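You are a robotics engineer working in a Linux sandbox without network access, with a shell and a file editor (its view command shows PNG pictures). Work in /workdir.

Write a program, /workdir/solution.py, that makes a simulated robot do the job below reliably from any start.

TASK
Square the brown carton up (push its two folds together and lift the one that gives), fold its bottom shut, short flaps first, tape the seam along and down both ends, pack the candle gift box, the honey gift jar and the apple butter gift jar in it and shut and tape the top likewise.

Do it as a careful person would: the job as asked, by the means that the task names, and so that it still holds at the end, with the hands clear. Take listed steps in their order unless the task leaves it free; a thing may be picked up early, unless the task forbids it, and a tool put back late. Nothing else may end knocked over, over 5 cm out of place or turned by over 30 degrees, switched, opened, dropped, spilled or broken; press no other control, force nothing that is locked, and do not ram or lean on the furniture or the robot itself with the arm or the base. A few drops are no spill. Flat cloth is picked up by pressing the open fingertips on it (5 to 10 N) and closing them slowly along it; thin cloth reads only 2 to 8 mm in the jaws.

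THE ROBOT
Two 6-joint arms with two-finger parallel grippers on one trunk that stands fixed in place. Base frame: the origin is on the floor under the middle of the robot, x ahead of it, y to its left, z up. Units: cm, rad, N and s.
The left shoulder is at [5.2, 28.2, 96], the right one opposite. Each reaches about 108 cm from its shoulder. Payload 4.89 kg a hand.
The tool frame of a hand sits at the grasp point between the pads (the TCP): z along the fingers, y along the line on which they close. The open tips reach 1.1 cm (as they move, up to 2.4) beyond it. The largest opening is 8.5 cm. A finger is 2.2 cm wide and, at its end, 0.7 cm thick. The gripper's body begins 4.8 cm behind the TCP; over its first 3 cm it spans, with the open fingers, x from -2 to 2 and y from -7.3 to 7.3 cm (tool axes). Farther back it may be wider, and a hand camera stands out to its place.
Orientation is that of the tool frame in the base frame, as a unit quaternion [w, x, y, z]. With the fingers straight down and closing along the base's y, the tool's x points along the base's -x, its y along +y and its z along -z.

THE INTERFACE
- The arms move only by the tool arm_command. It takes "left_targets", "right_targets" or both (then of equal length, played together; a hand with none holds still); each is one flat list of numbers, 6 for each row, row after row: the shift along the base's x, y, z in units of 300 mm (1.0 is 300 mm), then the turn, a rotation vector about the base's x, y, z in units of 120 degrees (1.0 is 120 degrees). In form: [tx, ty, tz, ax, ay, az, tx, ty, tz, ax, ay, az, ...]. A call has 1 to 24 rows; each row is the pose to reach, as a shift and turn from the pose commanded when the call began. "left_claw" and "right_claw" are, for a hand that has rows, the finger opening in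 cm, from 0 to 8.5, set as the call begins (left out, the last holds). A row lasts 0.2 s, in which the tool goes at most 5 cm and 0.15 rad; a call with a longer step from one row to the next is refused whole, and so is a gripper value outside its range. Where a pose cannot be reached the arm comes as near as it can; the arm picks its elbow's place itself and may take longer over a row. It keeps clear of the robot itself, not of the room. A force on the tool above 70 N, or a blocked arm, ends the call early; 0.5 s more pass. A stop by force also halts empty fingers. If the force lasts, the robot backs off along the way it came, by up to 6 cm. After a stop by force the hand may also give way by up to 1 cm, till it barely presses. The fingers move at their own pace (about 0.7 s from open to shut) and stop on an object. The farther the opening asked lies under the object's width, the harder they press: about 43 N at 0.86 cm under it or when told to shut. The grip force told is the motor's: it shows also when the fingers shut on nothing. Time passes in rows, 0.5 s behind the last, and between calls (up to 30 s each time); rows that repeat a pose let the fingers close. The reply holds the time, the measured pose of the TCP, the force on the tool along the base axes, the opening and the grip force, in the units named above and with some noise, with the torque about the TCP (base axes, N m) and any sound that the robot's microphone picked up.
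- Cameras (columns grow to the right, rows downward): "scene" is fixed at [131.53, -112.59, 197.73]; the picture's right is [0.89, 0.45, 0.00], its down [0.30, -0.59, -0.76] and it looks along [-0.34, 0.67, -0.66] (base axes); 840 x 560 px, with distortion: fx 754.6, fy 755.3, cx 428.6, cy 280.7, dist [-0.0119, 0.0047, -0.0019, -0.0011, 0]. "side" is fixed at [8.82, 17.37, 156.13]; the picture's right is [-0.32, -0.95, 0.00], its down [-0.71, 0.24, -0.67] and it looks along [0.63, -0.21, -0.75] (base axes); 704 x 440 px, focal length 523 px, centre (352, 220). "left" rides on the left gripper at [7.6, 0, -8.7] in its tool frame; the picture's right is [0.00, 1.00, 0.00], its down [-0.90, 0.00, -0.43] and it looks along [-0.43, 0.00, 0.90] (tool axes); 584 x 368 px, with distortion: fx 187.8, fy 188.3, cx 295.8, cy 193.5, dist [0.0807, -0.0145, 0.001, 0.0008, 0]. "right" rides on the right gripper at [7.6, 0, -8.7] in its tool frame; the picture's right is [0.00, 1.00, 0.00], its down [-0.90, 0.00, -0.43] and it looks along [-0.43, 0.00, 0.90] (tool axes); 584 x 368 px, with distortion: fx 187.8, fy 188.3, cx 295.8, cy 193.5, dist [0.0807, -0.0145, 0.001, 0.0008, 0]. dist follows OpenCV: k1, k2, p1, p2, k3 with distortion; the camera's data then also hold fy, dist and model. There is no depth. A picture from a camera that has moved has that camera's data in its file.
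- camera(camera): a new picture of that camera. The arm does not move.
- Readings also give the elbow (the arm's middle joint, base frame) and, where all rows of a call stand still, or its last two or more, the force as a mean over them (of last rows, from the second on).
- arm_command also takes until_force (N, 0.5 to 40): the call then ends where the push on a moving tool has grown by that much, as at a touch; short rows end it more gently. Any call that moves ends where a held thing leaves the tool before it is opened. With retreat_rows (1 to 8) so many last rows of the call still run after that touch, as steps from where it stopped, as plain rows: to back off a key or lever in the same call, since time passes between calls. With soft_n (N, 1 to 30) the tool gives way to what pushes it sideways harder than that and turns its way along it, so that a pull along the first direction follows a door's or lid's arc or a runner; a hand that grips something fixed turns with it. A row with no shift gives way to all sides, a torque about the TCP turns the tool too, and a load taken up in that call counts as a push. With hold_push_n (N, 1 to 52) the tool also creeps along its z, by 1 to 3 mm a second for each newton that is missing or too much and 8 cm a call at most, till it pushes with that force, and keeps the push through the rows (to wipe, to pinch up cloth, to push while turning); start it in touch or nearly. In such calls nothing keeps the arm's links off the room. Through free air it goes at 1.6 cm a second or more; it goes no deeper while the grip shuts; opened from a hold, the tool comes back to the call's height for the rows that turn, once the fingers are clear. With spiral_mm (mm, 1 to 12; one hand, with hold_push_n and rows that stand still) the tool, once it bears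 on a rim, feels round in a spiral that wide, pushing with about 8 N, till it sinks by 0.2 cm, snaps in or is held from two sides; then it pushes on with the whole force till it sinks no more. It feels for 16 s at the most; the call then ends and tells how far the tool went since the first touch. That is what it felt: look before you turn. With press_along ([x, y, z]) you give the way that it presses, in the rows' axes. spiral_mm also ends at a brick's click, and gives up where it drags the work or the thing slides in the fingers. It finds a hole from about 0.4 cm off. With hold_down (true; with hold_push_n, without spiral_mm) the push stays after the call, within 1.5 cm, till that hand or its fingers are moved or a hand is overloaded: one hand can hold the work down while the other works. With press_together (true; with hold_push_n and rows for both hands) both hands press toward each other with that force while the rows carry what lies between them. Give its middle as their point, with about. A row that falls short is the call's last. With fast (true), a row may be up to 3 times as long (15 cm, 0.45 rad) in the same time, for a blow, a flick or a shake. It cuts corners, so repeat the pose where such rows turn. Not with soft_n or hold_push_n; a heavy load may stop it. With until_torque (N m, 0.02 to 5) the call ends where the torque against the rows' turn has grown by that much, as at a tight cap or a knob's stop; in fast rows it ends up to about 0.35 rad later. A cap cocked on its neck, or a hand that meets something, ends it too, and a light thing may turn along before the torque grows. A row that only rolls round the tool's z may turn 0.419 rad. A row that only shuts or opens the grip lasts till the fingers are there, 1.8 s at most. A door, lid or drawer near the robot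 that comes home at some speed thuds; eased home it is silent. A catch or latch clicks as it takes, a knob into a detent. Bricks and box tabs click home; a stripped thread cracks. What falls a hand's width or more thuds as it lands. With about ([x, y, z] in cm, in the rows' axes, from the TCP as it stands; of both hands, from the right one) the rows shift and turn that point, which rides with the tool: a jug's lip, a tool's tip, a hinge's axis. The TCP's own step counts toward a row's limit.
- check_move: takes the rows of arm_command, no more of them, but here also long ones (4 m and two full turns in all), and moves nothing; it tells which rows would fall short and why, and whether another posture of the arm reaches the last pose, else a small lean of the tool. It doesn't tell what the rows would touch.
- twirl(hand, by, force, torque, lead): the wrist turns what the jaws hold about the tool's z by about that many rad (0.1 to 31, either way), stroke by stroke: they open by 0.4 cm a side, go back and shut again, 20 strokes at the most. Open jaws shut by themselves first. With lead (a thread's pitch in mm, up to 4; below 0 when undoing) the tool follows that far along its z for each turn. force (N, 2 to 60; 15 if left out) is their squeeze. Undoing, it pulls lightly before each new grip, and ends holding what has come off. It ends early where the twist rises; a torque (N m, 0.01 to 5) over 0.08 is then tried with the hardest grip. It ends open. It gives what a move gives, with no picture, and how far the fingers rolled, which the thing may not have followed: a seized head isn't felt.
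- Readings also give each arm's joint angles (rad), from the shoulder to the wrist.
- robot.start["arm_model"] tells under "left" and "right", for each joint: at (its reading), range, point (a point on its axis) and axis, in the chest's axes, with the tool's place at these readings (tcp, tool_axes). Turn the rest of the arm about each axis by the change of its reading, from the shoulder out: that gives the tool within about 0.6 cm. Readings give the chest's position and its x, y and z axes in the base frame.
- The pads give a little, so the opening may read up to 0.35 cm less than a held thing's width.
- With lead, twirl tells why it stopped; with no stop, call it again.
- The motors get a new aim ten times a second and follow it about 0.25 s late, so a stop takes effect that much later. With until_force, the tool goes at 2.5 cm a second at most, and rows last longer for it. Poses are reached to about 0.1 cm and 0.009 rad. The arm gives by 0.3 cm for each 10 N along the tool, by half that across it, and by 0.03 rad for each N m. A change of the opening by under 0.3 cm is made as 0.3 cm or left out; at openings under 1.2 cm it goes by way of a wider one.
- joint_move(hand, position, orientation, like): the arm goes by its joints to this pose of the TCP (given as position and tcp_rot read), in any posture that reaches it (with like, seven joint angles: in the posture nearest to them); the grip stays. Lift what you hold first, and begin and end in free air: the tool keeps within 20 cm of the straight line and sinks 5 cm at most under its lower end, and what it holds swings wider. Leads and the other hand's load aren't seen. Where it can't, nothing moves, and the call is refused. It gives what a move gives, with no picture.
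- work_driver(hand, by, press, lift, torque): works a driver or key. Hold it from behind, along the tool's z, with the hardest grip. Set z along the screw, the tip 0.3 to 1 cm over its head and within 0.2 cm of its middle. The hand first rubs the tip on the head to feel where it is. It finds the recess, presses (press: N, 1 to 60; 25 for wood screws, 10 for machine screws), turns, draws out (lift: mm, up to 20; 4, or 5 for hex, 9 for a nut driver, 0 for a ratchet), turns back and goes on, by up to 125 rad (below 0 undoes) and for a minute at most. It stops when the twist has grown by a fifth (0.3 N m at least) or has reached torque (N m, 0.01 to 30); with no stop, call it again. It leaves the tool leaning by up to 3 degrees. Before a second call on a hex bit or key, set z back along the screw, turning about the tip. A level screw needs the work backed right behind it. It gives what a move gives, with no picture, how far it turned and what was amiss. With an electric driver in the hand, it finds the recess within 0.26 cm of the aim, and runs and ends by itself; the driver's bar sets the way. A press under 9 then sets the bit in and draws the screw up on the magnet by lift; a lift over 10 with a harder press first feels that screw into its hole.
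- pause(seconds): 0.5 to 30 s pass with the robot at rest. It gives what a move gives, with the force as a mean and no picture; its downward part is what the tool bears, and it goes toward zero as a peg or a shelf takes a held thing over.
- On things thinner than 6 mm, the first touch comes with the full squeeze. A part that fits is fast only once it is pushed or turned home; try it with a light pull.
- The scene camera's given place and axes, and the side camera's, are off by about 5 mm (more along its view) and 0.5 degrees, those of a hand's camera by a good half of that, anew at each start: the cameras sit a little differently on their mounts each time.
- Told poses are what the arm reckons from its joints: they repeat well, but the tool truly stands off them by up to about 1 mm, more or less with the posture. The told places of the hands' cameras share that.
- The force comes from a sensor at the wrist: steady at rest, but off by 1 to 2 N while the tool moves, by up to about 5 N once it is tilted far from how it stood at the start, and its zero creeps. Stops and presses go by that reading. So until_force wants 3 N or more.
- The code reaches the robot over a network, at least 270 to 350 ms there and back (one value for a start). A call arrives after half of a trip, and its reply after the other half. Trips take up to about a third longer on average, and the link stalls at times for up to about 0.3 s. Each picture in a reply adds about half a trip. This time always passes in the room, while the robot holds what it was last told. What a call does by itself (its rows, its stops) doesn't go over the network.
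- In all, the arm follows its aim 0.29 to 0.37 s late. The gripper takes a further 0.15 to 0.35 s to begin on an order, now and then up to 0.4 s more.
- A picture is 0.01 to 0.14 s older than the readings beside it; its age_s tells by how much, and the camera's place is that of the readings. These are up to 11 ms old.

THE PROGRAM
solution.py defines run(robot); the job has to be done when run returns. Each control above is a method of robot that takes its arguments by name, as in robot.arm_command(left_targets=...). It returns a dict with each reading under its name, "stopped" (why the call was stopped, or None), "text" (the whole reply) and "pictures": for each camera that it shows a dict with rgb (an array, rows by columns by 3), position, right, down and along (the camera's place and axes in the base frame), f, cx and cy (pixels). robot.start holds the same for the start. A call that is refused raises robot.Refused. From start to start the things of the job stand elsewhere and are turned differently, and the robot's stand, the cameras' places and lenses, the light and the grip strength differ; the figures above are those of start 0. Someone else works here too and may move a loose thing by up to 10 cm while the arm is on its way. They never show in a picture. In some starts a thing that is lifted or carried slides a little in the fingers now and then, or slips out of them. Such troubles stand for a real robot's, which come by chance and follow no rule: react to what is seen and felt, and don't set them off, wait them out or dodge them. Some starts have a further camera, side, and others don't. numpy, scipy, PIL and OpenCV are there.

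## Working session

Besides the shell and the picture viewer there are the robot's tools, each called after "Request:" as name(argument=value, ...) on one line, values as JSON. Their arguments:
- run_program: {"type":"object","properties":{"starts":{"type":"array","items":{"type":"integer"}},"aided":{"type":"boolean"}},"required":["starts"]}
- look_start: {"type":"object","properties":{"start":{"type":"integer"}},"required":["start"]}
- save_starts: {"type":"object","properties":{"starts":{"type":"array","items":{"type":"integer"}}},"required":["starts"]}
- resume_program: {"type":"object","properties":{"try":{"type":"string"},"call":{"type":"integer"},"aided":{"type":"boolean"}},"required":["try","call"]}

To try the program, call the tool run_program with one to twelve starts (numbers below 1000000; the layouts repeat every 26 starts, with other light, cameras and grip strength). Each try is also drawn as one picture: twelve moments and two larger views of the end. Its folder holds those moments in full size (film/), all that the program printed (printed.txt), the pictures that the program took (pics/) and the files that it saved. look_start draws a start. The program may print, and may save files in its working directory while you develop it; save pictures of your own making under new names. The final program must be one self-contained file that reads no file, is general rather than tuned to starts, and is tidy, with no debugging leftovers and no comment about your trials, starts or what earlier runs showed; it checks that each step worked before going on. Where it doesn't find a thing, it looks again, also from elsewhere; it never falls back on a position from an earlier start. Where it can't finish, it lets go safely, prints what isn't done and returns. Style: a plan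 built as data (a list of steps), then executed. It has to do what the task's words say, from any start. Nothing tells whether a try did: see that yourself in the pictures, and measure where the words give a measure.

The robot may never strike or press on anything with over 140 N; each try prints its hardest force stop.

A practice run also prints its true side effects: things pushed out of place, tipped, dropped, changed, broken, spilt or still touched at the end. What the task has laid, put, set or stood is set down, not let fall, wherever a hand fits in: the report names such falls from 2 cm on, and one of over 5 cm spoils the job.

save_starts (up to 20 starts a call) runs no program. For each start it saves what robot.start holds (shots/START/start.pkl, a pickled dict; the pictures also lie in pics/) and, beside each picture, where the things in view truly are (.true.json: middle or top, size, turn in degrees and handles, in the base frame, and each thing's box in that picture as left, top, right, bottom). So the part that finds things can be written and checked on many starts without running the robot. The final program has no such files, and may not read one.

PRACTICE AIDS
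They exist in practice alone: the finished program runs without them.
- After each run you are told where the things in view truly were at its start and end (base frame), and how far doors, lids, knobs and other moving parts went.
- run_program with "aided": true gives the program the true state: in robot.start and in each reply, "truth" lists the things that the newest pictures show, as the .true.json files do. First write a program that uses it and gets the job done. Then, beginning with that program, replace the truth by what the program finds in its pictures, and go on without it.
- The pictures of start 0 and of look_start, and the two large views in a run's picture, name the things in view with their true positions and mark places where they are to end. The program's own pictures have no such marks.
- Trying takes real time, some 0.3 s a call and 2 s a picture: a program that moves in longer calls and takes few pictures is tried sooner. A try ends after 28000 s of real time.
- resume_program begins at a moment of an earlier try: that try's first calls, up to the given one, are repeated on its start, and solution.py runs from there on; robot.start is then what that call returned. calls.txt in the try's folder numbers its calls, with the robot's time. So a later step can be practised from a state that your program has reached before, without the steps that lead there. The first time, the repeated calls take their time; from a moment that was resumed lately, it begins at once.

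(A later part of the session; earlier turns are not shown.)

```bash
cd /workdir/src; wc -l *; cat 1_base* 2_arms*
```

```text
  154 1_base.py
  305 2_arms.py
  257 3_sight.py
   94 4_bench.py
  141 5_eyes.py
  266 6_poses.py
  195 7_carton.py
  113 8a_gifts.py
  343 8b_gun.py
   64 9_plan.py
 1932 total
"""Makes up a flat carton, tapes its bottom, packs three gifts in it and tapes its top.

Lengths are in cm and forces in N. Angles are in degrees, but for joint angles and the size of rows (rad).
"""
import copy
import itertools
import math
import re
from collections import namedtuple
from functools import partial

import cv2
import numpy as np
from scipy.optimize import minimize
from scipy.spatial.transform import Rotation

HANDS = ('left', 'right')
UP = np.array([0.0, 0.0, 1.0])
TABLE = 74.0

# The carton: half its inside length and width, the height of its walls, the length of its flaps, its board.
HALF_LENGTH, HALF_WIDTH, WALL, FLAP, BOARD = 11.0, 7.5, 11.1, 7.5, 0.35
HALF_TUBE = WALL / 2 + FLAP
HALF_FLAT = HALF_LENGTH + HALF_WIDTH + 0.1
END = HALF_LENGTH + BOARD
SIDE = HALF_WIDTH + BOARD


class Trouble(Exception):
    """Something did not work; the step may be tried again."""


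class Jammed(Trouble):
    """Flaps have caught on something."""


class Slipped(Trouble):
    """What a hand held has moved in its fingers or left them."""


# ---------------------------------------------------------------- geometry

Pose = namedtuple('Pose', 'p R')


def vec(*parts):
    return np.array(parts, float)


def norm(v):
    return float(np.linalg.norm(v))


def unit(v):
    return v / norm(v)


def cos(angle):
    return math.cos(math.radians(angle))


def sin(angle):
    return math.sin(math.radians(angle))


def wrap(angle, period=360.0):
    return (angle + period / 2) % period - period / 2


def heading(yaw):
    return vec(cos(yaw), sin(yaw), 0)


def bearing(v):
    return math.degrees(math.atan2(v[1], v[0]))


def cross(a, b):
    return vec(a[1] * b[2] - a[2] * b[1], a[2] * b[0] - a[0] * b[2], a[0] * b[1] - a[1] * b[0])


def spin(axis, angle):
    return Rotation.from_rotvec(axis * math.radians(angle)).as_matrix()


def twist(before, after):
    """The rotation vector that takes one orientation to the other."""
    return Rotation.from_matrix(after @ before.T).as_rotvec()


def frame(z, x):
    """The orientation with this z axis and its x axis as near to x as can be."""
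    z = unit(z)
    x = unit(x - z * (x @ z))
    return np.column_stack([x, cross(z, x), z])


def moved(pose, shift):
    return Pose(pose.p + shift, pose.R)


def lifted(poses, height):
    return {hand: moved(pose, UP * height) for hand, pose in poses.items()}


def ramp(value, low, high):
    return np.clip((value - low) / (high - low), 0, 1)


def climb(score, state, scales, limits, stride, finest):
    """Changes one number of the state at a time, in ever finer strides, for as long as the score grows."""
    best = score(state)
    while stride >= finest:
        before = best
        for index, sign in itertools.product(range(len(state)), (1, -1)):
            while True:
                trial = state.copy()
                trial[index] += sign * stride * scales[index]
                value = score(trial) if limits[index][0] <= trial[index] <= limits[index][1] else -math.inf
                if value <= best + 1e-5:
                    break
                state, best = trial, value
        if best < before + 1e-3:
            stride /= 2
    return state


class Spot:
    """A place on the table with a heading: u runs along it, v to its left."""

    def __init__(self, x, y, yaw=0.0):
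        self.p, self.yaw = vec(x, y, TABLE), yaw
        self.u, self.v = heading(yaw), heading(yaw + 90)
        self.axes = np.array([self.u, self.v, UP])

    def at(self, u=0.0, v=0.0, z=0.0):
        return self.p + vec(u, v, z) @ self.axes

    def world(self, points):
        return self.p + np.asarray(points) @ self.axes

    def local(self, points):
        return (points - self.p) @ self.axes.T

    def step(self, u=0.0, v=0.0, yaw=0.0):
        return Spot(*self.at(u, v)[:2], self.yaw + yaw)

    def toward(self, other, share):
        return Spot(*(self.p + (other.p - self.p) * share)[:2], self.yaw + wrap(other.yaw - self.yaw) * share)

    def near(self, other, distance, angle=180.0):
        return norm(other.p - self.p) <= distance and abs(wrap(other.yaw - self.yaw)) <= angle


# ---------------------------------------------------------------- a model of the arms

SHOULDER = vec(6, -42, 96)
UPPER_ARM, FOREARM, WRIST_ASIDE, WRIST_AHEAD, TOOL = 42.5, 39.2, 13.4, 10.0, 24.2
FINGER_REACH = 109.0
JOINT_RANGE = np.array([[-2.96, 2.96], [-1.65, 1.95], [-1.0, 2.86], [-1.15, 4.76], [0.15, 2.96], [-3.05, 3.05]])
MIRROR = {'right': np.eye(3), 'left': np.diag([1.0, -1.0, 1.0])}
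EYE = vec(7.6, 0, -8.7)
ARM_BALLS = 18
HAND_BALLS = np.array([(0, 0, -25.7, 4.5), (0, 0, -20, 4.3), (0, 0, -15, 4.0), (0, 0, -11, 4.0), (7.8, 0, -9.5, 2.6),
                       (-4, 0, -10, 2.6), (0, 4.5, -5.5, 2.6), (0, -4.5, -5.5, 2.6), (0, 3, 0, 2.0), (0, -3, 0, 2.0)])


def tip_reach(opening):
    """How far the fingertips stand beyond the TCP."""
    return float(np.interp(opening, [0, 3, 5, 7, 8.5], [2.4, 2.3, 2.05, 1.6, 1.1]))


def touching(point, normal, R, opening):
    """The pose in which the fingertips just touch a surface at this point."""
    facing = R.T @ normal
    clear = 1.1 * abs(facing[0]) + (opening / 2 + 0.7) * abs(facing[1])
    return Pose(point - R[:, 2] * tip_reach(opening) + normal * clear, R)


def joints(hand, pose):
    """The joint angles for a pose (the left arm as the right one's mirror image) and the room left, in cm."""
    mirror = MIRROR[hand]
    x, z = mirror @ pose.R[:, 0], mirror @ pose.R[:, 2]
    wrist = mirror @ pose.p - TOOL * z - SHOULDER
    pan = math.atan2(wrist[1], wrist[0]) - math.asin(min(1.0, WRIST_ASIDE / math.hypot(wrist[0], wrist[1])))
    ahead, beside = vec(math.cos(pan), math.sin(pan), 0), vec(-math.sin(pan), math.cos(pan), 0)
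    pitch = math.atan2(-(z @ ahead), -z[2])
    link = ahead * math.cos(pitch) - UP * math.sin(pitch)
    out, high = (wrist - WRIST_AHEAD * link) @ ahead, wrist[2] - WRIST_AHEAD * link[2]
    span = math.hypot(out, high)
    elbow = math.acos(max(-1.0, min(1.0, (span ** 2 - UPPER_ARM ** 2 - FOREARM ** 2) / (2 * UPPER_ARM * FOREARM))))
    lift = math.atan2(out, high) - math.atan2(FOREARM * math.sin(elbow), UPPER_ARM + FOREARM * math.cos(elbow))
    q = vec(pan, lift, elbow, (lift + elbow - pitch + 1.33) % math.tau - 1.33,
            math.acos(max(-1.0, min(1.0, z @ beside))), math.atan2(cross(x, link) @ z, -link @ x))
    to_limit = min((q - JOINT_RANGE[:, 0]).min(), (JOINT_RANGE[:, 1] - q).min())
    return q, min(UPPER_ARM + FOREARM - span, 25 * to_limit)


def room(hand, *poses):
    return min(joints(hand, pose)[1] for pose in poses)


def body(hand, q, load=()):
    """The tool's pose at these joint angles, and balls (x, y, z, radius) that cover the arm, hand and load."""
    ahead, beside = vec(math.cos(q[0]), math.sin(q[0]), 0), vec(-math.sin(q[0]), math.cos(q[0]), 0)
    pitch = q[1] + q[2] - q[3]
    link = ahead * math.cos(pitch) - UP * math.sin(pitch)
    elbow = SHOULDER + UPPER_ARM * (ahead * math.sin(q[1]) + UP * math.cos(q[1]))
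    wrist = elbow + FOREARM * (ahead * math.sin(q[1] + q[2]) + UP * math.cos(q[1] + q[2]))
    z = beside * math.cos(q[4]) - math.sin(q[4]) * (ahead * math.sin(pitch) + UP * math.cos(pitch))
    x = -link * math.cos(q[5]) - cross(z, link) * math.sin(q[5])
    mirror = MIRROR[hand]
    pose = Pose(mirror @ (wrist + WRIST_AHEAD * link + WRIST_ASIDE * beside + TOOL * z), frame(mirror @ z, mirror @ x))
    arm = [(*(SHOULDER + (elbow - SHOULDER) * k + 13.8 * beside), 6.2) for k in (0, 0.25, 0.5, 0.75, 1.0)]
    arm += [(*point, 6.2) for point in (SHOULDER, elbow, elbow + 6 * beside)]
    arm += [(*(elbow + (wrist - elbow) * k + 0.7 * beside), 4.5) for k in (0.2, 0.36, 0.52, 0.68, 0.84)]
    arm += [(*(wrist + k * beside), 4.5) for k in (-1.5, 4, 9)]
    arm += [(*(wrist + WRIST_ASIDE * beside + k * link), 4.5) for k in (-1.5, 4)]
    arm, tool = np.array(arm), np.array([*HAND_BALLS, *load])
    arm[:, :3] = arm[:, :3] @ mirror
    tool[:, :3] = pose.p + tool[:, :3] @ pose.R.T
    return pose, np.vstack([arm, tool])


def arm_gap(one, other):
    """The room between two arms' balls, beyond what the robot keeps free by itself."""
    distance = np.linalg.norm(one[:, None, :3] - other[None, :, :3], axis=2)
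    return float((distance - one[:, None, 3] - other[None, :, 3]).min()) - 3.0


def within_reach(hand, pose):
    """The pose, drawn in toward the shoulder as far as is needed to reach it."""
    inward = unit((MIRROR[hand] @ SHOULDER - pose.p) * vec(1, 1, 0))
    for distance in range(0, 40, 2):
        if joints(hand, moved(pose, inward * distance))[0][2] > 0.35:
            break
    return moved(pose, inward * distance)


def outward(hand, point):
    """The level direction in which this arm points when it reaches for the point."""
    offset = MIRROR[hand] @ point - SHOULDER
    return MIRROR[hand] @ heading(bearing(offset) - math.degrees(math.asin(min(1.0, WRIST_ASIDE / norm(offset[:2])))))


def leaning(direction, tilt):
    """Fingers down but tilted toward a direction, with the camera on the opposite side."""
    return frame(direction * sin(tilt) - UP * cos(tilt), -direction * cos(tilt) - UP * sin(tilt))


def aside(hand):
    """Where a hand waits that has nothing to do."""
    return Pose(MIRROR[hand] @ vec(55, -42, TABLE + 34), leaning(vec(1, 0, 0), 0))


def overlook(hand, point, distance):
    """A pose from which the hand's camera sees the point from above, clear of the fingers."""
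    direction = outward(hand, point)
    for tilt in range(0, 51, 5):
        R = leaning(direction, tilt)
        pose = Pose(point - (R[:, 2] - 0.1 * R[:, 0]) * distance - R @ EYE, R)
        if room(hand, pose) > 2:
            break
    return within_reach(hand, pose)


# ---------------------------------------------------------------- moving the arms

def between(start, goal, count):
    turn = twist(start.R, goal.R)
    return [Pose(start.p + (goal.p - start.p) * k / count, Rotation.from_rotvec(turn * k / count).as_matrix() @ start.R)
            for k in range(1, count + 1)]


def rows_needed(start, goal, step, turn):
    return max(1, math.ceil(norm(goal.p - start.p) / step - 1e-6), math.ceil(norm(twist(start.R, goal.R)) / turn - 1e-6))


class Arms:
    """Both arms, with the poses that they were last told to take."""

    def __init__(self, robot, bench):
        self.robot, self.bench, self.reply = robot, bench, robot.start
        self.aim = {hand: self.pose(hand) for hand in HANDS}
        self.held, self.load = dict.fromkeys(HANDS), dict.fromkeys(HANDS, ())
        self.heard, self.lost = '', {}

    def pose(self, hand):
        w, x, y, z = self.reply[hand + '_tcp_rot']
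        return Pose(vec(*self.reply[hand + '_position']), Rotation.from_quat([x, y, z, w]).as_matrix())

    def force(self, hand):
        return vec(*self.reply[hand + '_contact_force'])

    def opening(self, hand):
        return self.reply[hand + '_grip_width']

    def holds(self, hand):
        return self.opening(hand) > 1.2 and self.reply[hand + '_grip_force'] > 3

    def take_reply(self, reply):
        self.reply = reply
        self.heard += ' '.join(re.findall(r'heard:.*', reply['text']))
        for hand in HANDS:
            if self.held[hand] and not self.holds(hand):
                name, self.held[hand], self.load[hand] = self.held[hand].name, None, ()
                self.lost[name] = hand, Spot(*self.pose(hand).p[:2]).p
                raise Slipped(f'the {name} has slipped from the {hand} hand')

    def wait(self, seconds):
        self.take_reply(self.robot.pause(seconds=seconds))

    def play(self, paths, claws=None, until=None):
        """Plays rows of poses, as many for each hand. Tells whether a touch of `until` newtons ended them."""
        count, done = len(next(iter(paths.values()))), 0
        extras = {hand + '_claw': float(opening) for hand, opening in (claws or {}).items()}
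        while done < count:
            call = dict(extras, until_force=until) if until else dict(extras)
            for hand, path in paths.items():
                start = self.aim[hand]
                call[hand + '_targets'] = [float(x) for pose in path[done:done + 24]
                                           for x in (*(pose.p - start.p) / 30, *twist(start.R, pose.R) * 3 / math.tau)]
            try:
                reply = self.robot.arm_command(**call)
            except self.robot.Refused as refusal:
                raise Trouble(f'a move was refused: {refusal}')
            self.reply, extras = reply, {}
            stopped, short = reply['stopped'], 'out of reach' in reply['text']
            self.aim.update({hand: path[done:done + 24][-1] for hand, path in paths.items()})
            self.aim.update({hand: self.pose(hand) for hand in (HANDS if stopped else paths if short else ())})
            self.take_reply(reply)
            if stopped and until and 'force on the tool changed' in stopped:
                return True
            if stopped and 'left the tool' not in stopped:
                raise Trouble(f'an arm was stopped: {stopped}')
            if stopped:
                done += max(int(re.search(r'row (\d+)', stopped)[1]) - 1, 0)
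            else:
                done += 24
                if short and any(norm(self.aim[hand].p - path[:done][-1].p) > 0.7 for hand, path in paths.items()):
                    raise Trouble('a pose was out of reach')
        return False

    def move(self, *stations, step=3.0, turn=0.12, claws=None, until=None):
        """Goes on straight lines through stations, each with a pose for one hand or both; gently with a thing in hand."""
        last = {hand: self.aim[hand] for hand in stations[0]}
        paths = {hand: [] for hand in last}
        if any(self.held[hand] for hand in last):
            step, turn = min(step, 1.5), min(turn, 0.06)
        for station in stations:
            count = max(rows_needed(last[hand], station[hand], step, turn) for hand in last)
            for hand in last:
                paths[hand] += between(last[hand], station[hand], count)
            last = station
        return self.play(paths, claws, until)

    def shift(self, hand, by, **options):
        return self.move({hand: moved(self.aim[hand], by)}, **options)

    def feel(self, hand, by, force=4.0):
        """Goes slowly until the hand touches something, and tells where that was."""
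        if not self.shift(hand, by, step=0.3, until=force):
            raise Trouble(f'the {hand} hand did not meet what it felt for')
        return self.aim[hand].p

    def approach(self, *stations):
        """Goes where nothing should be in the way, and stops if something is."""
        if self.move(*stations, step=0.5, turn=0.04, until=7.0):
            raise Trouble('a hand met something on its way')

    def grip(self, hand, kind, opening, width, load):
        """Shuts the fingers on a thing of this width; the load is given as balls in the tool's frame."""
        self.play({hand: [self.aim[hand]] * 4}, {hand: opening})
        if not self.holds(hand) or abs(self.opening(hand) - width) > 0.7:
            self.release(hand, 8.5)
            raise Trouble(f'the {hand} hand did not get hold of the {kind.name}')
        self.held[hand], self.load[hand] = kind, load
        self.lost.pop(kind.name, None)
        self.bench.note(kind.name, None)

    def release(self, hand, opening):
        self.held[hand], self.load[hand] = None, ()
        self.play({hand: [self.aim[hand]] * 3}, {hand: opening})

    def headroom(self, hand, pose):
        return self.bench.headroom(body(hand, joints(hand, pose)[0], self.load[hand])[1])

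    def raised(self, hand, pose):
        """The pose, as much higher as is needed to keep the arm off what is on the table."""
        choices = [pose, *(within_reach(hand, moved(pose, UP * height)) for height in range(3, 31, 3))]
        return next((choice for choice in choices if self.headroom(hand, choice) > 0), choices[-1])

    def back_off(self, hand):
        """Lifts a hand clear of whatever it was at."""
        pose = self.aim[hand]
        if self.held[hand] and self.headroom(hand, pose) > 1.5:
            return
        if pose.p[2] < TABLE + 32:
            self.move({hand: within_reach(hand, moved(pose, UP * min(TABLE + 32 - pose.p[2], 12)))}, step=1.5)

    def swing(self, hand, goal, opening, turn=0.12):
        """Goes by the joints, which turns the wrist whichever way its limits allow."""
        start, end = joints(hand, self.aim[hand])[0], joints(hand, goal)[0]
        self.move(*({hand: body(hand, q)[0]} for q in np.linspace(start, end, 12)[1:-1]), {hand: goal},
                  turn=turn, claws={hand: opening})

    def route(self, goals, level, order):
        """Joint angles, row by row, that lead to the goals by way of the given height."""
        now = {hand: joints(hand, self.aim[hand])[0] for hand in HANDS}
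        legs = {}
        for hand, goal in goals.items():
            high = [within_reach(hand, moved(pose, UP * (level - pose.p[2]))) if pose.p[2] < level else pose
                    for pose in (self.aim[hand], goal)]
            legs[hand] = [joints(hand, pose)[0] for pose in (*high, goal)]
        steps = [(0, HANDS)] + [(1, hands) for hands in order] + [(2, HANDS)]
        rows = []
        for leg, hands in steps:
            target = {hand: legs[hand][leg] if hand in hands and hand in goals else now[hand] for hand in HANDS}
            count = math.ceil(max(np.abs((target[hand] - now[hand]) * (3, 2.5, 1.5, 1, 1, 0.8)).max() for hand in HANDS) / 0.1)
            rows += [{hand: now[hand] + (target[hand] - now[hand]) * k / count for hand in HANDS} for k in range(1, count + 1)]
            now = target
        return rows

    def clearance(self, row, hands):
        """The room between the arms, and between those of these hands and what is on the table."""
        balls = {hand: body(hand, row[hand], self.load[hand])[1] for hand in HANDS}
        return vec(arm_gap(*balls.values()), min(self.bench.headroom(balls[hand]) for hand in hands))

    def free_route(self, goals):
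        """The lowest route that leaves enough room, or failing that the roomiest; None if even that is too tight."""
        first, last = (self.clearance({hand: joints(hand, poses.get(hand, self.aim[hand]))[0] for hand in HANDS}, goals)
                       for poses in ({}, goals))
        if last[0] < -1.5:
            return None
        wanted = np.minimum(np.minimum(first, last) - 0.3, 3.0)
        orders = [[HANDS], [['left'], ['right']], [['right'], ['left']]] if len(goals) == 2 else [[HANDS]]
        best = -math.inf, None
        for level, order in itertools.product((0, 14, 22, 30, 38, 46), orders):
            rows = self.route(goals, TABLE + level, order)
            clear = np.min([last, *(self.clearance(row, goals) for row in rows[::2])], axis=0)
            if (clear >= wanted).all():
                return rows
            best = max(best, ((clear - np.minimum(wanted, 0)).min(), rows), key=lambda choice: choice[0])
        return best[1] if best[0] > -1 else None

    def travel(self, goals, claws=None):
        """Takes one hand or both to poses in free air, round the other arm and over what is on the table."""
        if min(room(hand, goal) for hand, goal in goals.items()) < 0:
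            raise Trouble('a pose is out of reach')
        rows = self.free_route(goals)
        if rows is None and len(goals) == 1:
            return self.travel({hand: goals.get(hand, aside(hand)) for hand in HANDS}, claws)
        if rows is None:
            raise Trouble('there is no free way for the arms')
        self.move(*({hand: body(hand, row[hand])[0] for hand in goals} for row in rows[:-1]), goals, goals,
                  step=4.5, turn=0.14, claws=claws)
        self.aim.update({hand: self.pose(hand) for hand in goals})
```

```bash
cd /workdir/src; cat 3_sight* 4_bench* 5_eyes*
```

```text
# ---------------------------------------------------------------- seeing

TABLE_COLOUR = vec(103, 114, 135)
Part = namedtuple('Part', 'look points')
Kind = namedtuple('Kind', 'name shape period least extras bounds', defaults=((), ()))
Match = namedtuple('Match', 'kind spot extras score sound')

# How much a pixel of each colour speaks for or against its belonging to a thing.
LOOKS = {
    'carton': {'card': 1, 'amber': 1, 'table': -1},
    'candles': {'green': 1, 'table': -1, 'amber': -0.5, 'red': -0.5},
    'label': {'pale': 1, 'table': -1},
    'honey': {'amber': 1, 'gleam': 1, 'table': -1, 'green': -0.5},
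    'apple butter': {'red': 1, 'table': -1, 'green': -0.5, 'card': -0.3},
    'red plastic': {'red': 1, 'table': -1, 'card': -0.5, 'amber': -0.3},
    'tape': {'amber': 1, 'table': -0.5, 'card': -0.5, 'red': 0.3},
    'shaded tape': {'amber': 1, 'card': 0.4, 'table': -1},
}


def colour_classes(rgb):
    """For each colour that matters, how surely each pixel has it. The table top serves as the white balance."""
    pixels = rgb.astype(np.float32) + 4
    sample = pixels[::4, ::4].reshape(-1, 3)
    sample = sample[(sample[:, 2] > 1.1 * sample[:, 0]) & (sample[:, 1] > 40) & (sample[:, 1] < 215)]
    if len(sample) > 300:
        gain = TABLE_COLOUR / np.median(sample, axis=0)
        pixels *= np.clip(gain / gain[1], 0.9, 1.1).astype(np.float32)
    r, b = np.log(pixels[..., 0] / pixels[..., 1]), np.log(pixels[..., 2] / pixels[..., 1])
    lit = ramp(pixels.max(axis=2), 25, 50)
    red = ramp(r + 0.5 * np.minimum(b, 0), 0.22, 0.42) * lit
    amber = ramp(-b, 0.48, 0.64) * ramp(r, -0.08, -0.02) * (1 - red) * lit
    return {'red': red, 'amber': amber,
            'card': ramp(r - b, 0.2, 0.42) * ramp(r, 0.05, 0.13) * np.clip(1 - red - amber, 0, 1) * lit,
            'green': ramp(-r, 0.06, 0.16) * ramp(-b, -0.02, 0.1) * lit,
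            'table': ramp(b - r, 0.0, 0.18) * ramp(b, 0.02, 0.08) * ramp(r, -0.27, -0.21) * ramp(-r, -0.08, 0.0) * lit,
            'pale': ramp(pixels.min(axis=2), 120, 160) * ramp(r - b, 0.0, 0.06) * ramp(b - r, -0.4, -0.3),
            'gleam': ramp(pixels[..., :2].min(axis=2), 205, 235) * ramp(-b, 0.12, 0.25) * (1 - amber),
            'blueness': b, 'light': pixels.mean(axis=2)}


class View:
    """A picture, freed of its lens's distortion and sorted into colours."""

    def __init__(self, picture, bench, trust=1.0):
        self.eye, self.bench, self.trust = vec(*picture['position']), bench, trust
        self.axes = np.array([picture['right'], picture['down'], picture['along']], float)
        self.focal, self.centre = vec(picture['f'], picture.get('fy', picture['f'])), vec(picture['cx'], picture['cy'])
        lens = np.array([[self.focal[0], 0, self.centre[0]], [0, self.focal[1], self.centre[1]], [0, 0, 1]])
        rgb = cv2.undistort(np.ascontiguousarray(picture['rgb']), lens, vec(*picture.get('dist', [0] * 5)))
        self.colours, self.size, self.evidences = colour_classes(rgb), vec(*rgb.shape[1::-1]), {}

    def blanked(self, things):
        """The view without the colours of the pixels that these things cover."""
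        shown = np.ones(self.colours['light'].shape, np.uint8)
        for pixels in map(self.project, things):
            pixels = pixels[np.abs(pixels).max(axis=1) < 3000]
            if len(pixels):
                cv2.fillConvexPoly(shown, cv2.convexHull(pixels.astype(np.int32)), 0)
        view = copy.copy(self)
        view.colours, view.evidences = {name: layer * shown for name, layer in self.colours.items()}, {}
        return view

    def project(self, points):
        """Pixel places of points; those behind the camera land far outside the picture."""
        seen = (points - self.eye) @ self.axes.T
        return np.where(seen[..., 2:] > 1, seen[..., :2] / np.maximum(seen[..., 2:], 1) * self.focal + self.centre, -1e5)

    def on_level(self, pixels, z):
        """Where the rays through pixels meet a level plane; those that never do land far away."""
        rays = ((pixels - self.centre) / self.focal) @ self.axes[:2] + self.axes[2]
        return self.eye + rays * ((z - self.eye[2]) / np.minimum(rays[..., 2:], -1e-3))

    def sample(self, layer, points):
        """A layer of the picture, read at a grid of points."""
        pixels = self.project(points).astype(np.float32)
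        return cv2.remap(layer, pixels[..., 0], pixels[..., 1], cv2.INTER_LINEAR)

    def evidence(self, look):
        """Each pixel's vote. Brown counts for the carton only where the table, not the floor, lies behind it."""
        if look not in self.evidences:
            votes = sum(weight * self.colours[colour] for colour, weight in LOOKS[look].items())
            if look == 'carton':
                pixels = np.dstack(np.meshgrid(np.arange(self.size[0]), np.arange(self.size[1])))
                votes = np.where(self.bench.read(self.bench.plain, self.on_level(pixels, TABLE)), votes, np.minimum(votes, 0))
            self.evidences[look] = votes.astype(np.float32)
        return self.evidences[look]

    def outline(self, parts, border=2):
        """For each look of a shape: the pixels that it covers, and the votes there."""
        parts = [part for part in parts if part.look in LOOKS]
        corners = [self.project(part.points) for part in parts]
        if min(c.min() for c in corners) < -3000 or max(c.max() for c in corners) > 3000:
            return []
        low = np.maximum(np.vstack(corners).min(axis=0) - border, 0).astype(int)
        high = np.minimum(np.vstack(corners).max(axis=0) + border + 1, self.size).astype(int)
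        if (high - low).min() < 4:
            return []
        masks = {}
        for part, points in zip(parts, corners):
            mask = masks.setdefault(part.look, np.zeros((high - low)[::-1], np.uint8))
            cv2.fillConvexPoly(mask, cv2.convexHull(np.round((points - low) * 16).astype(np.int32)), 255, cv2.LINE_AA, 4)
        return [(mask.astype(np.float32) / 255, self.evidence(look)[low[1]:high[1], low[0]:high[0]])
                for look, mask in masks.items()]


def placed(shape, spot, extras=()):
    return [Part(part.look, spot.world(part.points)) for part in shape(*extras)]


def extent(match):
    return np.vstack([part.points for part in placed(match.kind.shape, match.spot, match.extras)])


def agreement(view, parts):
    """The shares of an outline that speak for it and against it, how much of its colour lies just outside, and its area."""
    depth = (parts[0].points.mean(axis=0) - view.eye) @ view.axes[2]
    width = int(np.clip(1.5 * view.focal[0] / max(depth, 1), 3, 25))
    layers = view.outline(parts, width + 1)
    area = sum(mask.sum() for mask, _ in layers)
    if area < 20:
        return vec(0, 0, 0, 0)
    whole = np.maximum.reduce([mask for mask, _ in layers])
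    rim = cv2.dilate(whole, np.ones((2 * width + 1,) * 2, np.uint8)) - cv2.dilate(whole, np.ones((3, 3), np.uint8))
    return vec(sum((mask * np.maximum(votes, 0)).sum() for mask, votes in layers) / area,
               sum((mask * np.maximum(-votes, 0)).sum() for mask, votes in layers) / area,
               (rim * np.maximum(layers[0][1], 0)).sum() / (rim.sum() + 1e-6), area * (depth / view.focal[0]) ** 2)


def judge(views, kind, spot, extras):
    """How well a thing at this spot agrees with the views in which anything of the spot is to be seen."""
    parts = placed(kind.shape, spot, extras)
    shares = np.array([agreement(view, parts) for view in views])
    weights = [view.trust * min(1.0, 4 * share[:2].sum()) + 1e-6 for view, share in zip(views, shares)]
    filled, missing, spilled, _ = np.average(shares, 0, weights)
    explained = sum(view.trust * share[3] * (share[0] - share[1] - share[2]) for view, share in zip(views, shares))
    return Match(kind, spot, extras, explained, filled - missing - spilled > max(kind.least, 0.45 * filled))


def fit(views, kind, spot, extras=None, stride=2.0, finest=0.06):
    """Slides, turns and adjusts a shape until its outline lies best on what the views show."""
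    extras = kind.extras if extras is None else extras
    areas = [sum(mask.sum() for mask, _ in view.outline(placed(kind.shape, spot, extras))) for view in views]
    used = [(view, view.trust / area) for view, area in zip(views, areas) if area > 20]

    def score(state):
        parts = placed(kind.shape, spot.step(*state[:3]), state[3:])
        return sum(weight * float((mask * votes).sum()) for view, weight in used for mask, votes in view.outline(parts))

    limits = [(-15, 15), (-15, 15), (-90, 90) if kind.period else (0, 0), *kind.bounds]
    state = climb(score, vec(0, 0, 0, *extras), (1, 1, 4, *[8] * len(extras)), limits, stride, finest)
    return judge(views, kind, spot.step(*state[:3]), tuple(state[3:]))


def best_of(matches):
    return max(matches, key=lambda match: (match.sound, match.score))


def search(views, kind, free, yaw=0.0):
    """The best fit of a thing anywhere on the free cells of the table, turned by half its period at the most."""
    def rank(match):
        return bool(bench.read(free & (bench.inset > -2), extent(match).mean(axis=0))), match.sound, match.score

    bench, parts = views[0].bench, kind.shape(*kind.extras)
    overhang = np.ptp(np.vstack([part.points for part in parts])[:, 0]) / 4
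    allowed = free & (bench.inset > np.where(bench.ground < 0, -overhang, -2))
    centres = [part.points.mean(axis=0) for part in parts[:2] if part.look == parts[0].look]
    cells = Bench.CELLS + UP * centres[0][2]
    votes = sum(view.trust * view.sample(np.maximum(view.evidence(parts[0].look), 0), cells) for view in views)
    votes = cv2.GaussianBlur(votes * allowed, (0, 0), np.ptp(parts[0].points, axis=0)[:2].min() / 3)
    rough = []
    for _ in range(5):
        peak = cells[np.unravel_index(votes.argmax(), votes.shape)]
        votes[np.linalg.norm(cells - peak, axis=2) < 6] = 0
        for centre in centres:
            seeds = [Spot(*peak[:2], yaw + wrap(turn, kind.period or 360)).step(*-centre[:2]) for turn in range(0, kind.period or 1, 12)]
            rough.append(fit(views, kind, max(seeds, key=lambda seed: judge(views, kind, seed, kind.extras).score), finest=0.9))
    best = max(rough, key=rank)
    match = fit(views, kind, best.spot, best.extras, stride=1.0)
    return match._replace(sound=all(rank(match)[:2]))


# ---------------------------------------------------------------- the shapes of the things

def block(us, vs, zs):
    return np.array(list(itertools.product(us, vs, zs)), float)


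def drum(u, v, radius, zs):
    return np.array([(u + radius * cos(a), v + radius * sin(a), z) for a in range(0, 360, 20) for z in zs])


def rigid(*parts):
    return lambda: parts


def tube_shape(angle):
    """The carton lying on a long wall, its end walls at this angle to the table."""
    base = block((-END, END), (-HALF_TUBE, HALF_TUBE), (0,))
    return [Part('carton', np.vstack([base, base + vec(2 * HALF_WIDTH * cos(angle), 0, 2 * HALF_WIDTH * sin(angle) + 2 * BOARD)]))]


def standing_shape(hinge, short_left, short_right, long_near, long_far):
    """The carton standing, with the upper flaps hinged at this height and folded inward by these angles."""
    parts = [Part('carton', block((-END, END), (-SIDE, SIDE), (0.4, hinge)))]
    for sign, short, long in ((-1, short_left, long_near), (1, short_right, long_far)):
        parts.append(Part('carton', np.vstack([block((sign * (END - r * sin(short)),), (-7.3, 7.3), (hinge - 0.3 + r * cos(short),))
                                               for r in (0, FLAP)])))
        parts.append(Part('carton', np.vstack([block((-10.9, 10.9), (sign * (SIDE - r * sin(long)),), (hinge + r * cos(long),))
                                               for r in (0, FLAP)])))
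    return parts


def standing_carton(hinge):
    return Kind('carton', partial(standing_shape, hinge), 180, 0.33, (0, 0, 0, 0), [(-70, 90)] * 4)


# The heights of the upper hinges of the standing carton.
BOTTOM_HINGE, TOP_HINGE = 18.45, 11.2
FLAT = Kind('carton', rigid(Part('carton', block((-HALF_FLAT, HALF_FLAT), (-HALF_TUBE, HALF_TUBE), (0, 1.0)))), 180, 0.45)
TUBE = Kind('carton', tube_shape, 180, 0.33, (85,), [(2, 105)])
LYING = Kind('carton', rigid(Part('carton', block((-END, END), (-HALF_TUBE, WALL / 2 + BOARD), (0, 2 * SIDE)))), 180, 0.3)
BOTTOM_UP, UPRIGHT = standing_carton(BOTTOM_HINGE), standing_carton(TOP_HINGE)

JAR_RADIUS, JAR_HEIGHT = 2.65, 6.0
JAR = drum(0, 0, JAR_RADIUS, (0.3, JAR_HEIGHT))
CANDLES = Kind('candle gift box', rigid(Part('candles', block((-6, 6), (-2.4, 2.4), (0, 3.2))),
                                        Part('label', block((-5, 5), (-1.5, 1.5), (3.2,)))), 180, 0.18)
HONEY = Kind('honey gift jar', rigid(Part('honey', JAR)), 0, 0.18)
APPLE_BUTTER = Kind('apple butter gift jar', rigid(Part('apple butter', JAR)), 0, 0.18)

# The tape gun: its x runs from the middle of the handle toward the roller, its z away from its side plate.
GUN_HALF_WIDTH, ROLL, ROLLER, ROLLER_RADIUS = 2.9, vec(12.7, 2.9, 0), vec(23.35, -3.45, 0), 1.25
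HUB = Part('red plastic', drum(*ROLL[:2], 3.8, (2.4,)))
HANDLE = Part('red plastic', block((-6.2, 6.9), (-1.0, 1.0), (-1.6, 1.6)))
TAPE = Part('tape', drum(*ROLL[:2], 5.65, (-2.4, 2.4)))
NOSE = Part('unseen', drum(*ROLLER[:2], 1.3, (-GUN_HALF_WIDTH, GUN_HALF_WIDTH)))


def resting_gun(roll, pitch, least, *parts):
    """The gun on the table, rolled about its handle and with its front raised; the parts are those in sight then."""
    R = spin(vec(0, -1, 0), pitch) @ spin(vec(1, 0, 0), roll)
    lowest = min((part.points @ R[2]).min() for part in parts)
    return Kind('tape gun', rigid(*(Part(part.look, part.points @ R.T - UP * lowest) for part in parts)), 360, least)


def beside_plate(part):
    return part.points[part.points[:, 1] > ROLL[1]] * vec(1, 1, -1)


GUN = resting_gun(0, 0, 0.33, HUB, HANDLE, TAPE, NOSE)
GUN_PLATE_UP = resting_gun(180, 0, 0.25, HANDLE._replace(points=np.minimum(HANDLE.points, 4.5)),
                           HUB._replace(points=beside_plate(HUB)), Part('shaded tape', beside_plate(TAPE)), NOSE)
GUN_ON_EDGE = resting_gun(-90, 23, 0.25, HANDLE, TAPE, NOSE._replace(look='shaded tape'))
GUNS = (GUN, GUN_PLATE_UP, GUN_ON_EDGE)


# ---------------------------------------------------------------- the table and what stands on it

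def disc(radius):
    return cv2.getStructuringElement(cv2.MORPH_ELLIPSE, (2 * round(radius) + 1,) * 2)


def depth_inside(mask):
    return cv2.distanceTransform(mask.astype(np.uint8), cv2.DIST_L2, 5)


class Bench:
    """A map of the table in cells of 1 cm, with the height of everything known to stand on it."""
    CORNER = vec(-40, -160)
    CELLS = np.dstack([*np.meshgrid(np.arange(230) + CORNER[0], np.arange(290) + CORNER[1]), np.full((290, 230), TABLE)])
    NEAR = np.linalg.norm(CELLS[..., :2], axis=2) < 140
    TALL = 28.0

    def __init__(self):
        self.top = self.plain = np.zeros(self.CELLS.shape[:2], bool)
        self.inset = self.bare = np.zeros(self.top.shape, np.float32)
        self.ground = np.zeros(self.top.shape, np.float32)
        self.things, self.roofs = {}, {}

    def read(self, layer, points):
        cells = np.clip(np.round(points[..., :2] - self.CORNER), 0, vec(*layer.shape[::-1]) - 1).astype(int)
        return layer[cells[..., 1], cells[..., 0]]

    def footprint(self, points):
        mask = np.zeros(self.top.shape, np.uint8)
        cv2.fillConvexPoly(mask, cv2.convexHull(np.round(points[:, :2] - self.CORNER).astype(np.int32)), 1)
        return mask.astype(bool)

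    def find_top(self, views):
        """Takes the outline of the table from the large stretches of its colour."""
        def votes(colour):
            return sum(view.trust * view.sample(view.colours[colour], self.CELLS) for view in views)

        self.bare = votes('table')
        seen = (self.bare > np.maximum(0.25, 0.6 * (votes('card') + votes('red')))).astype(np.uint8)
        _, labels, stats, _ = cv2.connectedComponentsWithStats(cv2.morphologyEx(seen, cv2.MORPH_OPEN, disc(3)))
        large = 1 + np.flatnonzero(stats[1:, cv2.CC_STAT_AREA] > 700)
        if not len(large):
            raise Trouble('the table is not in sight')
        self.top = self.footprint(self.CELLS[np.isin(labels, large)])
        self.inset = depth_inside(self.top) - depth_inside(~self.top)
        self.plain = self.inset > 1

    def slope_over(self, points):
        """The heights of an unknown thing that covers these points: it rises steeply from its edge before the robot."""
        corners = cv2.approxPolyDP(cv2.convexHull(points[:, :2].astype(np.float32)), 1.5, True)[:, 0]
        inward = (np.roll(corners, -1, axis=0) - corners) @ np.array([[0, 1], [-1, 0]])
        front = np.argmax(np.linalg.norm(inward, axis=1) * ((inward * corners).sum(axis=1) > 0))
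        depth = (self.CELLS[..., :2] - corners[front]) @ unit(inward[front])
        return np.where(self.footprint(points), np.maximum(2 + 2 * depth, 2), -40)

    def find_obstacles(self):
        """Whatever hides the table and is none of the job's things counts as tall, and so does all behind the table."""
        hidden = (self.inset > 1) & (self.bare < 0.25)
        for points in self.things.values():
            hidden &= depth_inside(~self.footprint(points)) > 4
        count, labels = cv2.connectedComponents(cv2.morphologyEx(hidden.astype(np.uint8), cv2.MORPH_OPEN, disc(2)))
        behind = np.any([self.read(self.top, self.CELLS * share) for share in np.linspace(0.3, 1, 36)], axis=0)
        behind = cv2.morphologyEx((behind & (self.inset <= 1)).astype(np.uint8), cv2.MORPH_OPEN, disc(3)) > 0
        slopes = [self.slope_over(self.CELLS[labels == label]) for label in range(1, count)]
        self.ground = np.minimum(np.max([np.where(behind, 2 + 2 * depth_inside(behind), -40), *slopes], axis=0), self.TALL)
        self.plain = (self.inset > 1) & (depth_inside(labels == 0) > 1)
        self.roofs = {}

    def note(self, name, points):
        """Keeps where a thing is, by points that span it; with no points, forgets it."""
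        self.things.pop(name, None)
        if points is not None:
            self.things[name] = points
        self.roofs = {}

    def heights(self, without=()):
        heights = np.where((self.inset > -3) & ('table' not in without), np.maximum(self.ground, 0), self.ground).astype(np.float32)
        for name, points in self.things.items():
            if name not in without:
                heights[self.footprint(points)] = points[:, 2].max() - TABLE
        return heights

    def headroom(self, balls, without=()):
        """The least room between these balls and anything under or beside them."""
        if without not in self.roofs:
            heights = self.heights(without)
            self.roofs[without] = np.array([cv2.dilate(heights, disc(radius)) for radius in range(0, 13, 2)])
        radii = np.arange(0, 13, 2)[:, None]
        roofs = np.array([self.read(roof, balls) for roof in self.roofs[without]])
        above = balls[:, 2] - TABLE - roofs
        distance = np.hypot(np.maximum(radii - 1, 0), np.maximum(above, 0)) + np.minimum(above, 0) * (radii == 0)
        return float((distance.min(axis=0) - balls[:, 3]).min())


# ---------------------------------------------------------------- finding the things

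GOODS = (CANDLES, HONEY, APPLE_BUTTER)
# From how high, and from how far short of each quarter of the table, it is surveyed.
SURVEYS = ((46, 15), (50, 28), (36, 10))


def printed_end(views, spot):
    """The flat carton's spot, heading for the end with the printed wall: that is the fold which can rise."""
    grid = np.dstack([*np.meshgrid(np.arange(2, 14, 0.15), np.arange(-4.5, 4.5, 0.15)), np.full((60, 80), 1.2)])

    def roughness(way):
        total = 0.0
        for view in views:
            light, card = (view.sample(view.colours[name], way.world(grid)) for name in ('light', 'card'))
            shown = cv2.erode(cv2.blur(card, (9, 9)), disc(4)) > 0.6
            total += float((np.abs(light - cv2.blur(light, (9, 9))) / (light + 10))[shown].sum()) / max(shown.sum(), 1000)
        return total

    return max((spot, spot.step(yaw=180)), key=roughness)


class Eyes:
    """Finds the things in pictures and keeps where they are."""

    def __init__(self, robot, arms, bench):
        self.robot, self.arms, self.bench = robot, arms, bench
        self.fixed = [camera for camera in robot.start['pictures'] if camera not in HANDS]
        self.known, self.views = {}, []

    def take(self, *cameras):
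        return [View(self.robot.camera(camera=camera)['pictures'][camera], self.bench, 1.0 if camera in HANDS else 0.3)
                for camera in cameras]

    def look_from(self, goals):
        self.arms.travel({hand: self.arms.raised(hand, pose) for hand, pose in goals.items()}, dict.fromkeys(goals, 8.5))
        return self.take(*goals)

    def only_for(self, name, views):
        """The views without the other things, whose colours could be taken for those of a small thing."""
        others = [points for other, points in self.bench.things.items() if other != name]
        return views if name == 'carton' else [view.blanked(others) for view in views]

    def keep(self, match):
        self.known[match.kind.name] = match
        self.bench.note(match.kind.name, extent(match))

    def expect(self, kind, spot, extras=None):
        """Notes where a thing should be now that it has been handled."""
        self.keep(Match(kind, spot, kind.extras if extras is None else extras, 0.0, False))

    def spot(self, kind):
        return self.known[kind.name].spot

    def astray(self, kind):
        """Whether a thing has been in a hand since it was last seen on the table."""
        return kind.name not in self.bench.things

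    def survey(self, height, short):
        """Pictures of the whole table: of each quarter by a free hand, and by the fixed cameras."""
        cells = Bench.CELLS[self.bench.top & Bench.NEAR]
        along = np.linalg.svd(cells - cells.mean(axis=0), full_matrices=False)[2][0]
        quarters = [part.mean(axis=0) for part in np.array_split(cells[np.argsort(cells @ along * along[1])], 4)]
        views = []
        for right, left in ((0, 2), (1, 3)):
            views += self.look_from({hand: overlook(hand, quarters[index] - short * outward(hand, quarters[index]), height)
                                     for hand, index in (('left', left), ('right', right)) if not self.arms.held[hand]})
        return views + self.take(*self.fixed)

    def searches(self, views, kinds):
        """The best fit for each form of a thing, wherever no other thing is known to be."""
        name, free = kinds[0].name, Bench.NEAR.copy()
        for other, points in self.bench.things.items():
            if other != name:
                free &= depth_inside(~self.bench.footprint(points)) > 1.5
        yaw = self.known[name].spot.yaw if name in self.known else 0.0
        return [search(views, kind, free, yaw) for kind in kinds]

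    def seek(self, views, *kinds):
        """Looks for a thing anywhere in the views, and tells whether it is found."""
        match = best_of(self.searches(self.only_for(kinds[0].name, views), kinds))
        if match.sound:
            self.keep(match)
        return match.sound

    def hunt(self, *kinds):
        """Finds a thing that is not where it was: over the place where a hand lost it, or else by surveys."""
        name = kinds[0].name
        if name in self.arms.lost:
            hand, place = self.arms.lost.pop(name)
            views = [view for short, height in ((12, 50), (0, 42))
                     for view in self.look_from({hand: overlook(hand, place - short * outward(hand, place), height)})]
            if self.seek(views + self.take(*self.fixed), *kinds):
                return
        if not any(self.seek(self.survey(*survey), *kinds) for survey in SURVEYS):
            raise Trouble(f'the {name} is not to be found')

    def take_stock(self):
        """Maps the table and finds all that the job needs."""
        views = self.take(*HANDS, *self.fixed)
        self.bench.find_top(views)
        self.bench.find_obstacles()
        for survey in SURVEYS:
            views += self.survey(*survey)
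            self.bench.find_top(views)
            missing = [kind.name for kind in (FLAT, GUN, *GOODS) if not self.seek(views, kind)]
            if not missing:
                self.bench.find_obstacles()
                self.expect(FLAT, printed_end(views, self.spot(FLAT)))
                return
        raise Trouble('not found: ' + ', '.join(missing))

    def sees_tape(self, spot, top):
        """Whether the last look from both ends shows a strip, unlike the card beside it, all along and down both ends."""
        def contrast(view, track):
            grid = spot.world([[(u, v, z) for v in (-1, 0, 1, -5.5, -4.5, -3.5, 3.5, 4.5, 5.5)] for u, z in track])
            layers = view.sample(view.colours['blueness'], grid), np.log(view.sample(view.colours['light'], grid) + 1)
            return sum(np.abs(np.median(layer[:, :3], axis=1) - np.median(layer[:, 3:], axis=1)) for layer in layers)

        seam = np.max([contrast(view, [(u, top) for u in range(-10, 11, 2)]) for view in self.views], axis=0)
        tabs = [contrast(view, [(side * END, top - down) for down in (1.5, 2.5, 3.5)]) for view, side in zip(self.views, (-1, 1))]
        print('   tape', seam.min().round(2), np.min(tabs, axis=1).round(2))
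        return min(seam.min(), np.min(tabs)) > 0.15

    def inspect(self, stations, *kinds, tolerance=3.0):
        """Looks at a thing from near, from the poses that `stations` gives for it, and follows it if it has moved."""
        for _ in range(4):
            before = self.known[kinds[0].name]
            views = self.views = self.only_for(kinds[0].name, self.look_from(stations(before)))
            match = best_of([fit(views, kind, before.spot, before.extras if kind is before.kind else None) for kind in kinds])
            if match.kind is not kinds[0]:
                match = best_of([match, *self.searches(views, kinds)])
            if match.sound:
                self.keep(match)
                if match.spot.near(before.spot, tolerance, 12) and match.kind is before.kind:
                    return match
            elif not self.seek(views + self.take(*self.fixed), *kinds):
                self.hunt(*kinds)
        raise Trouble(f'the {kinds[0].name} is not to be seen as it should be')
```

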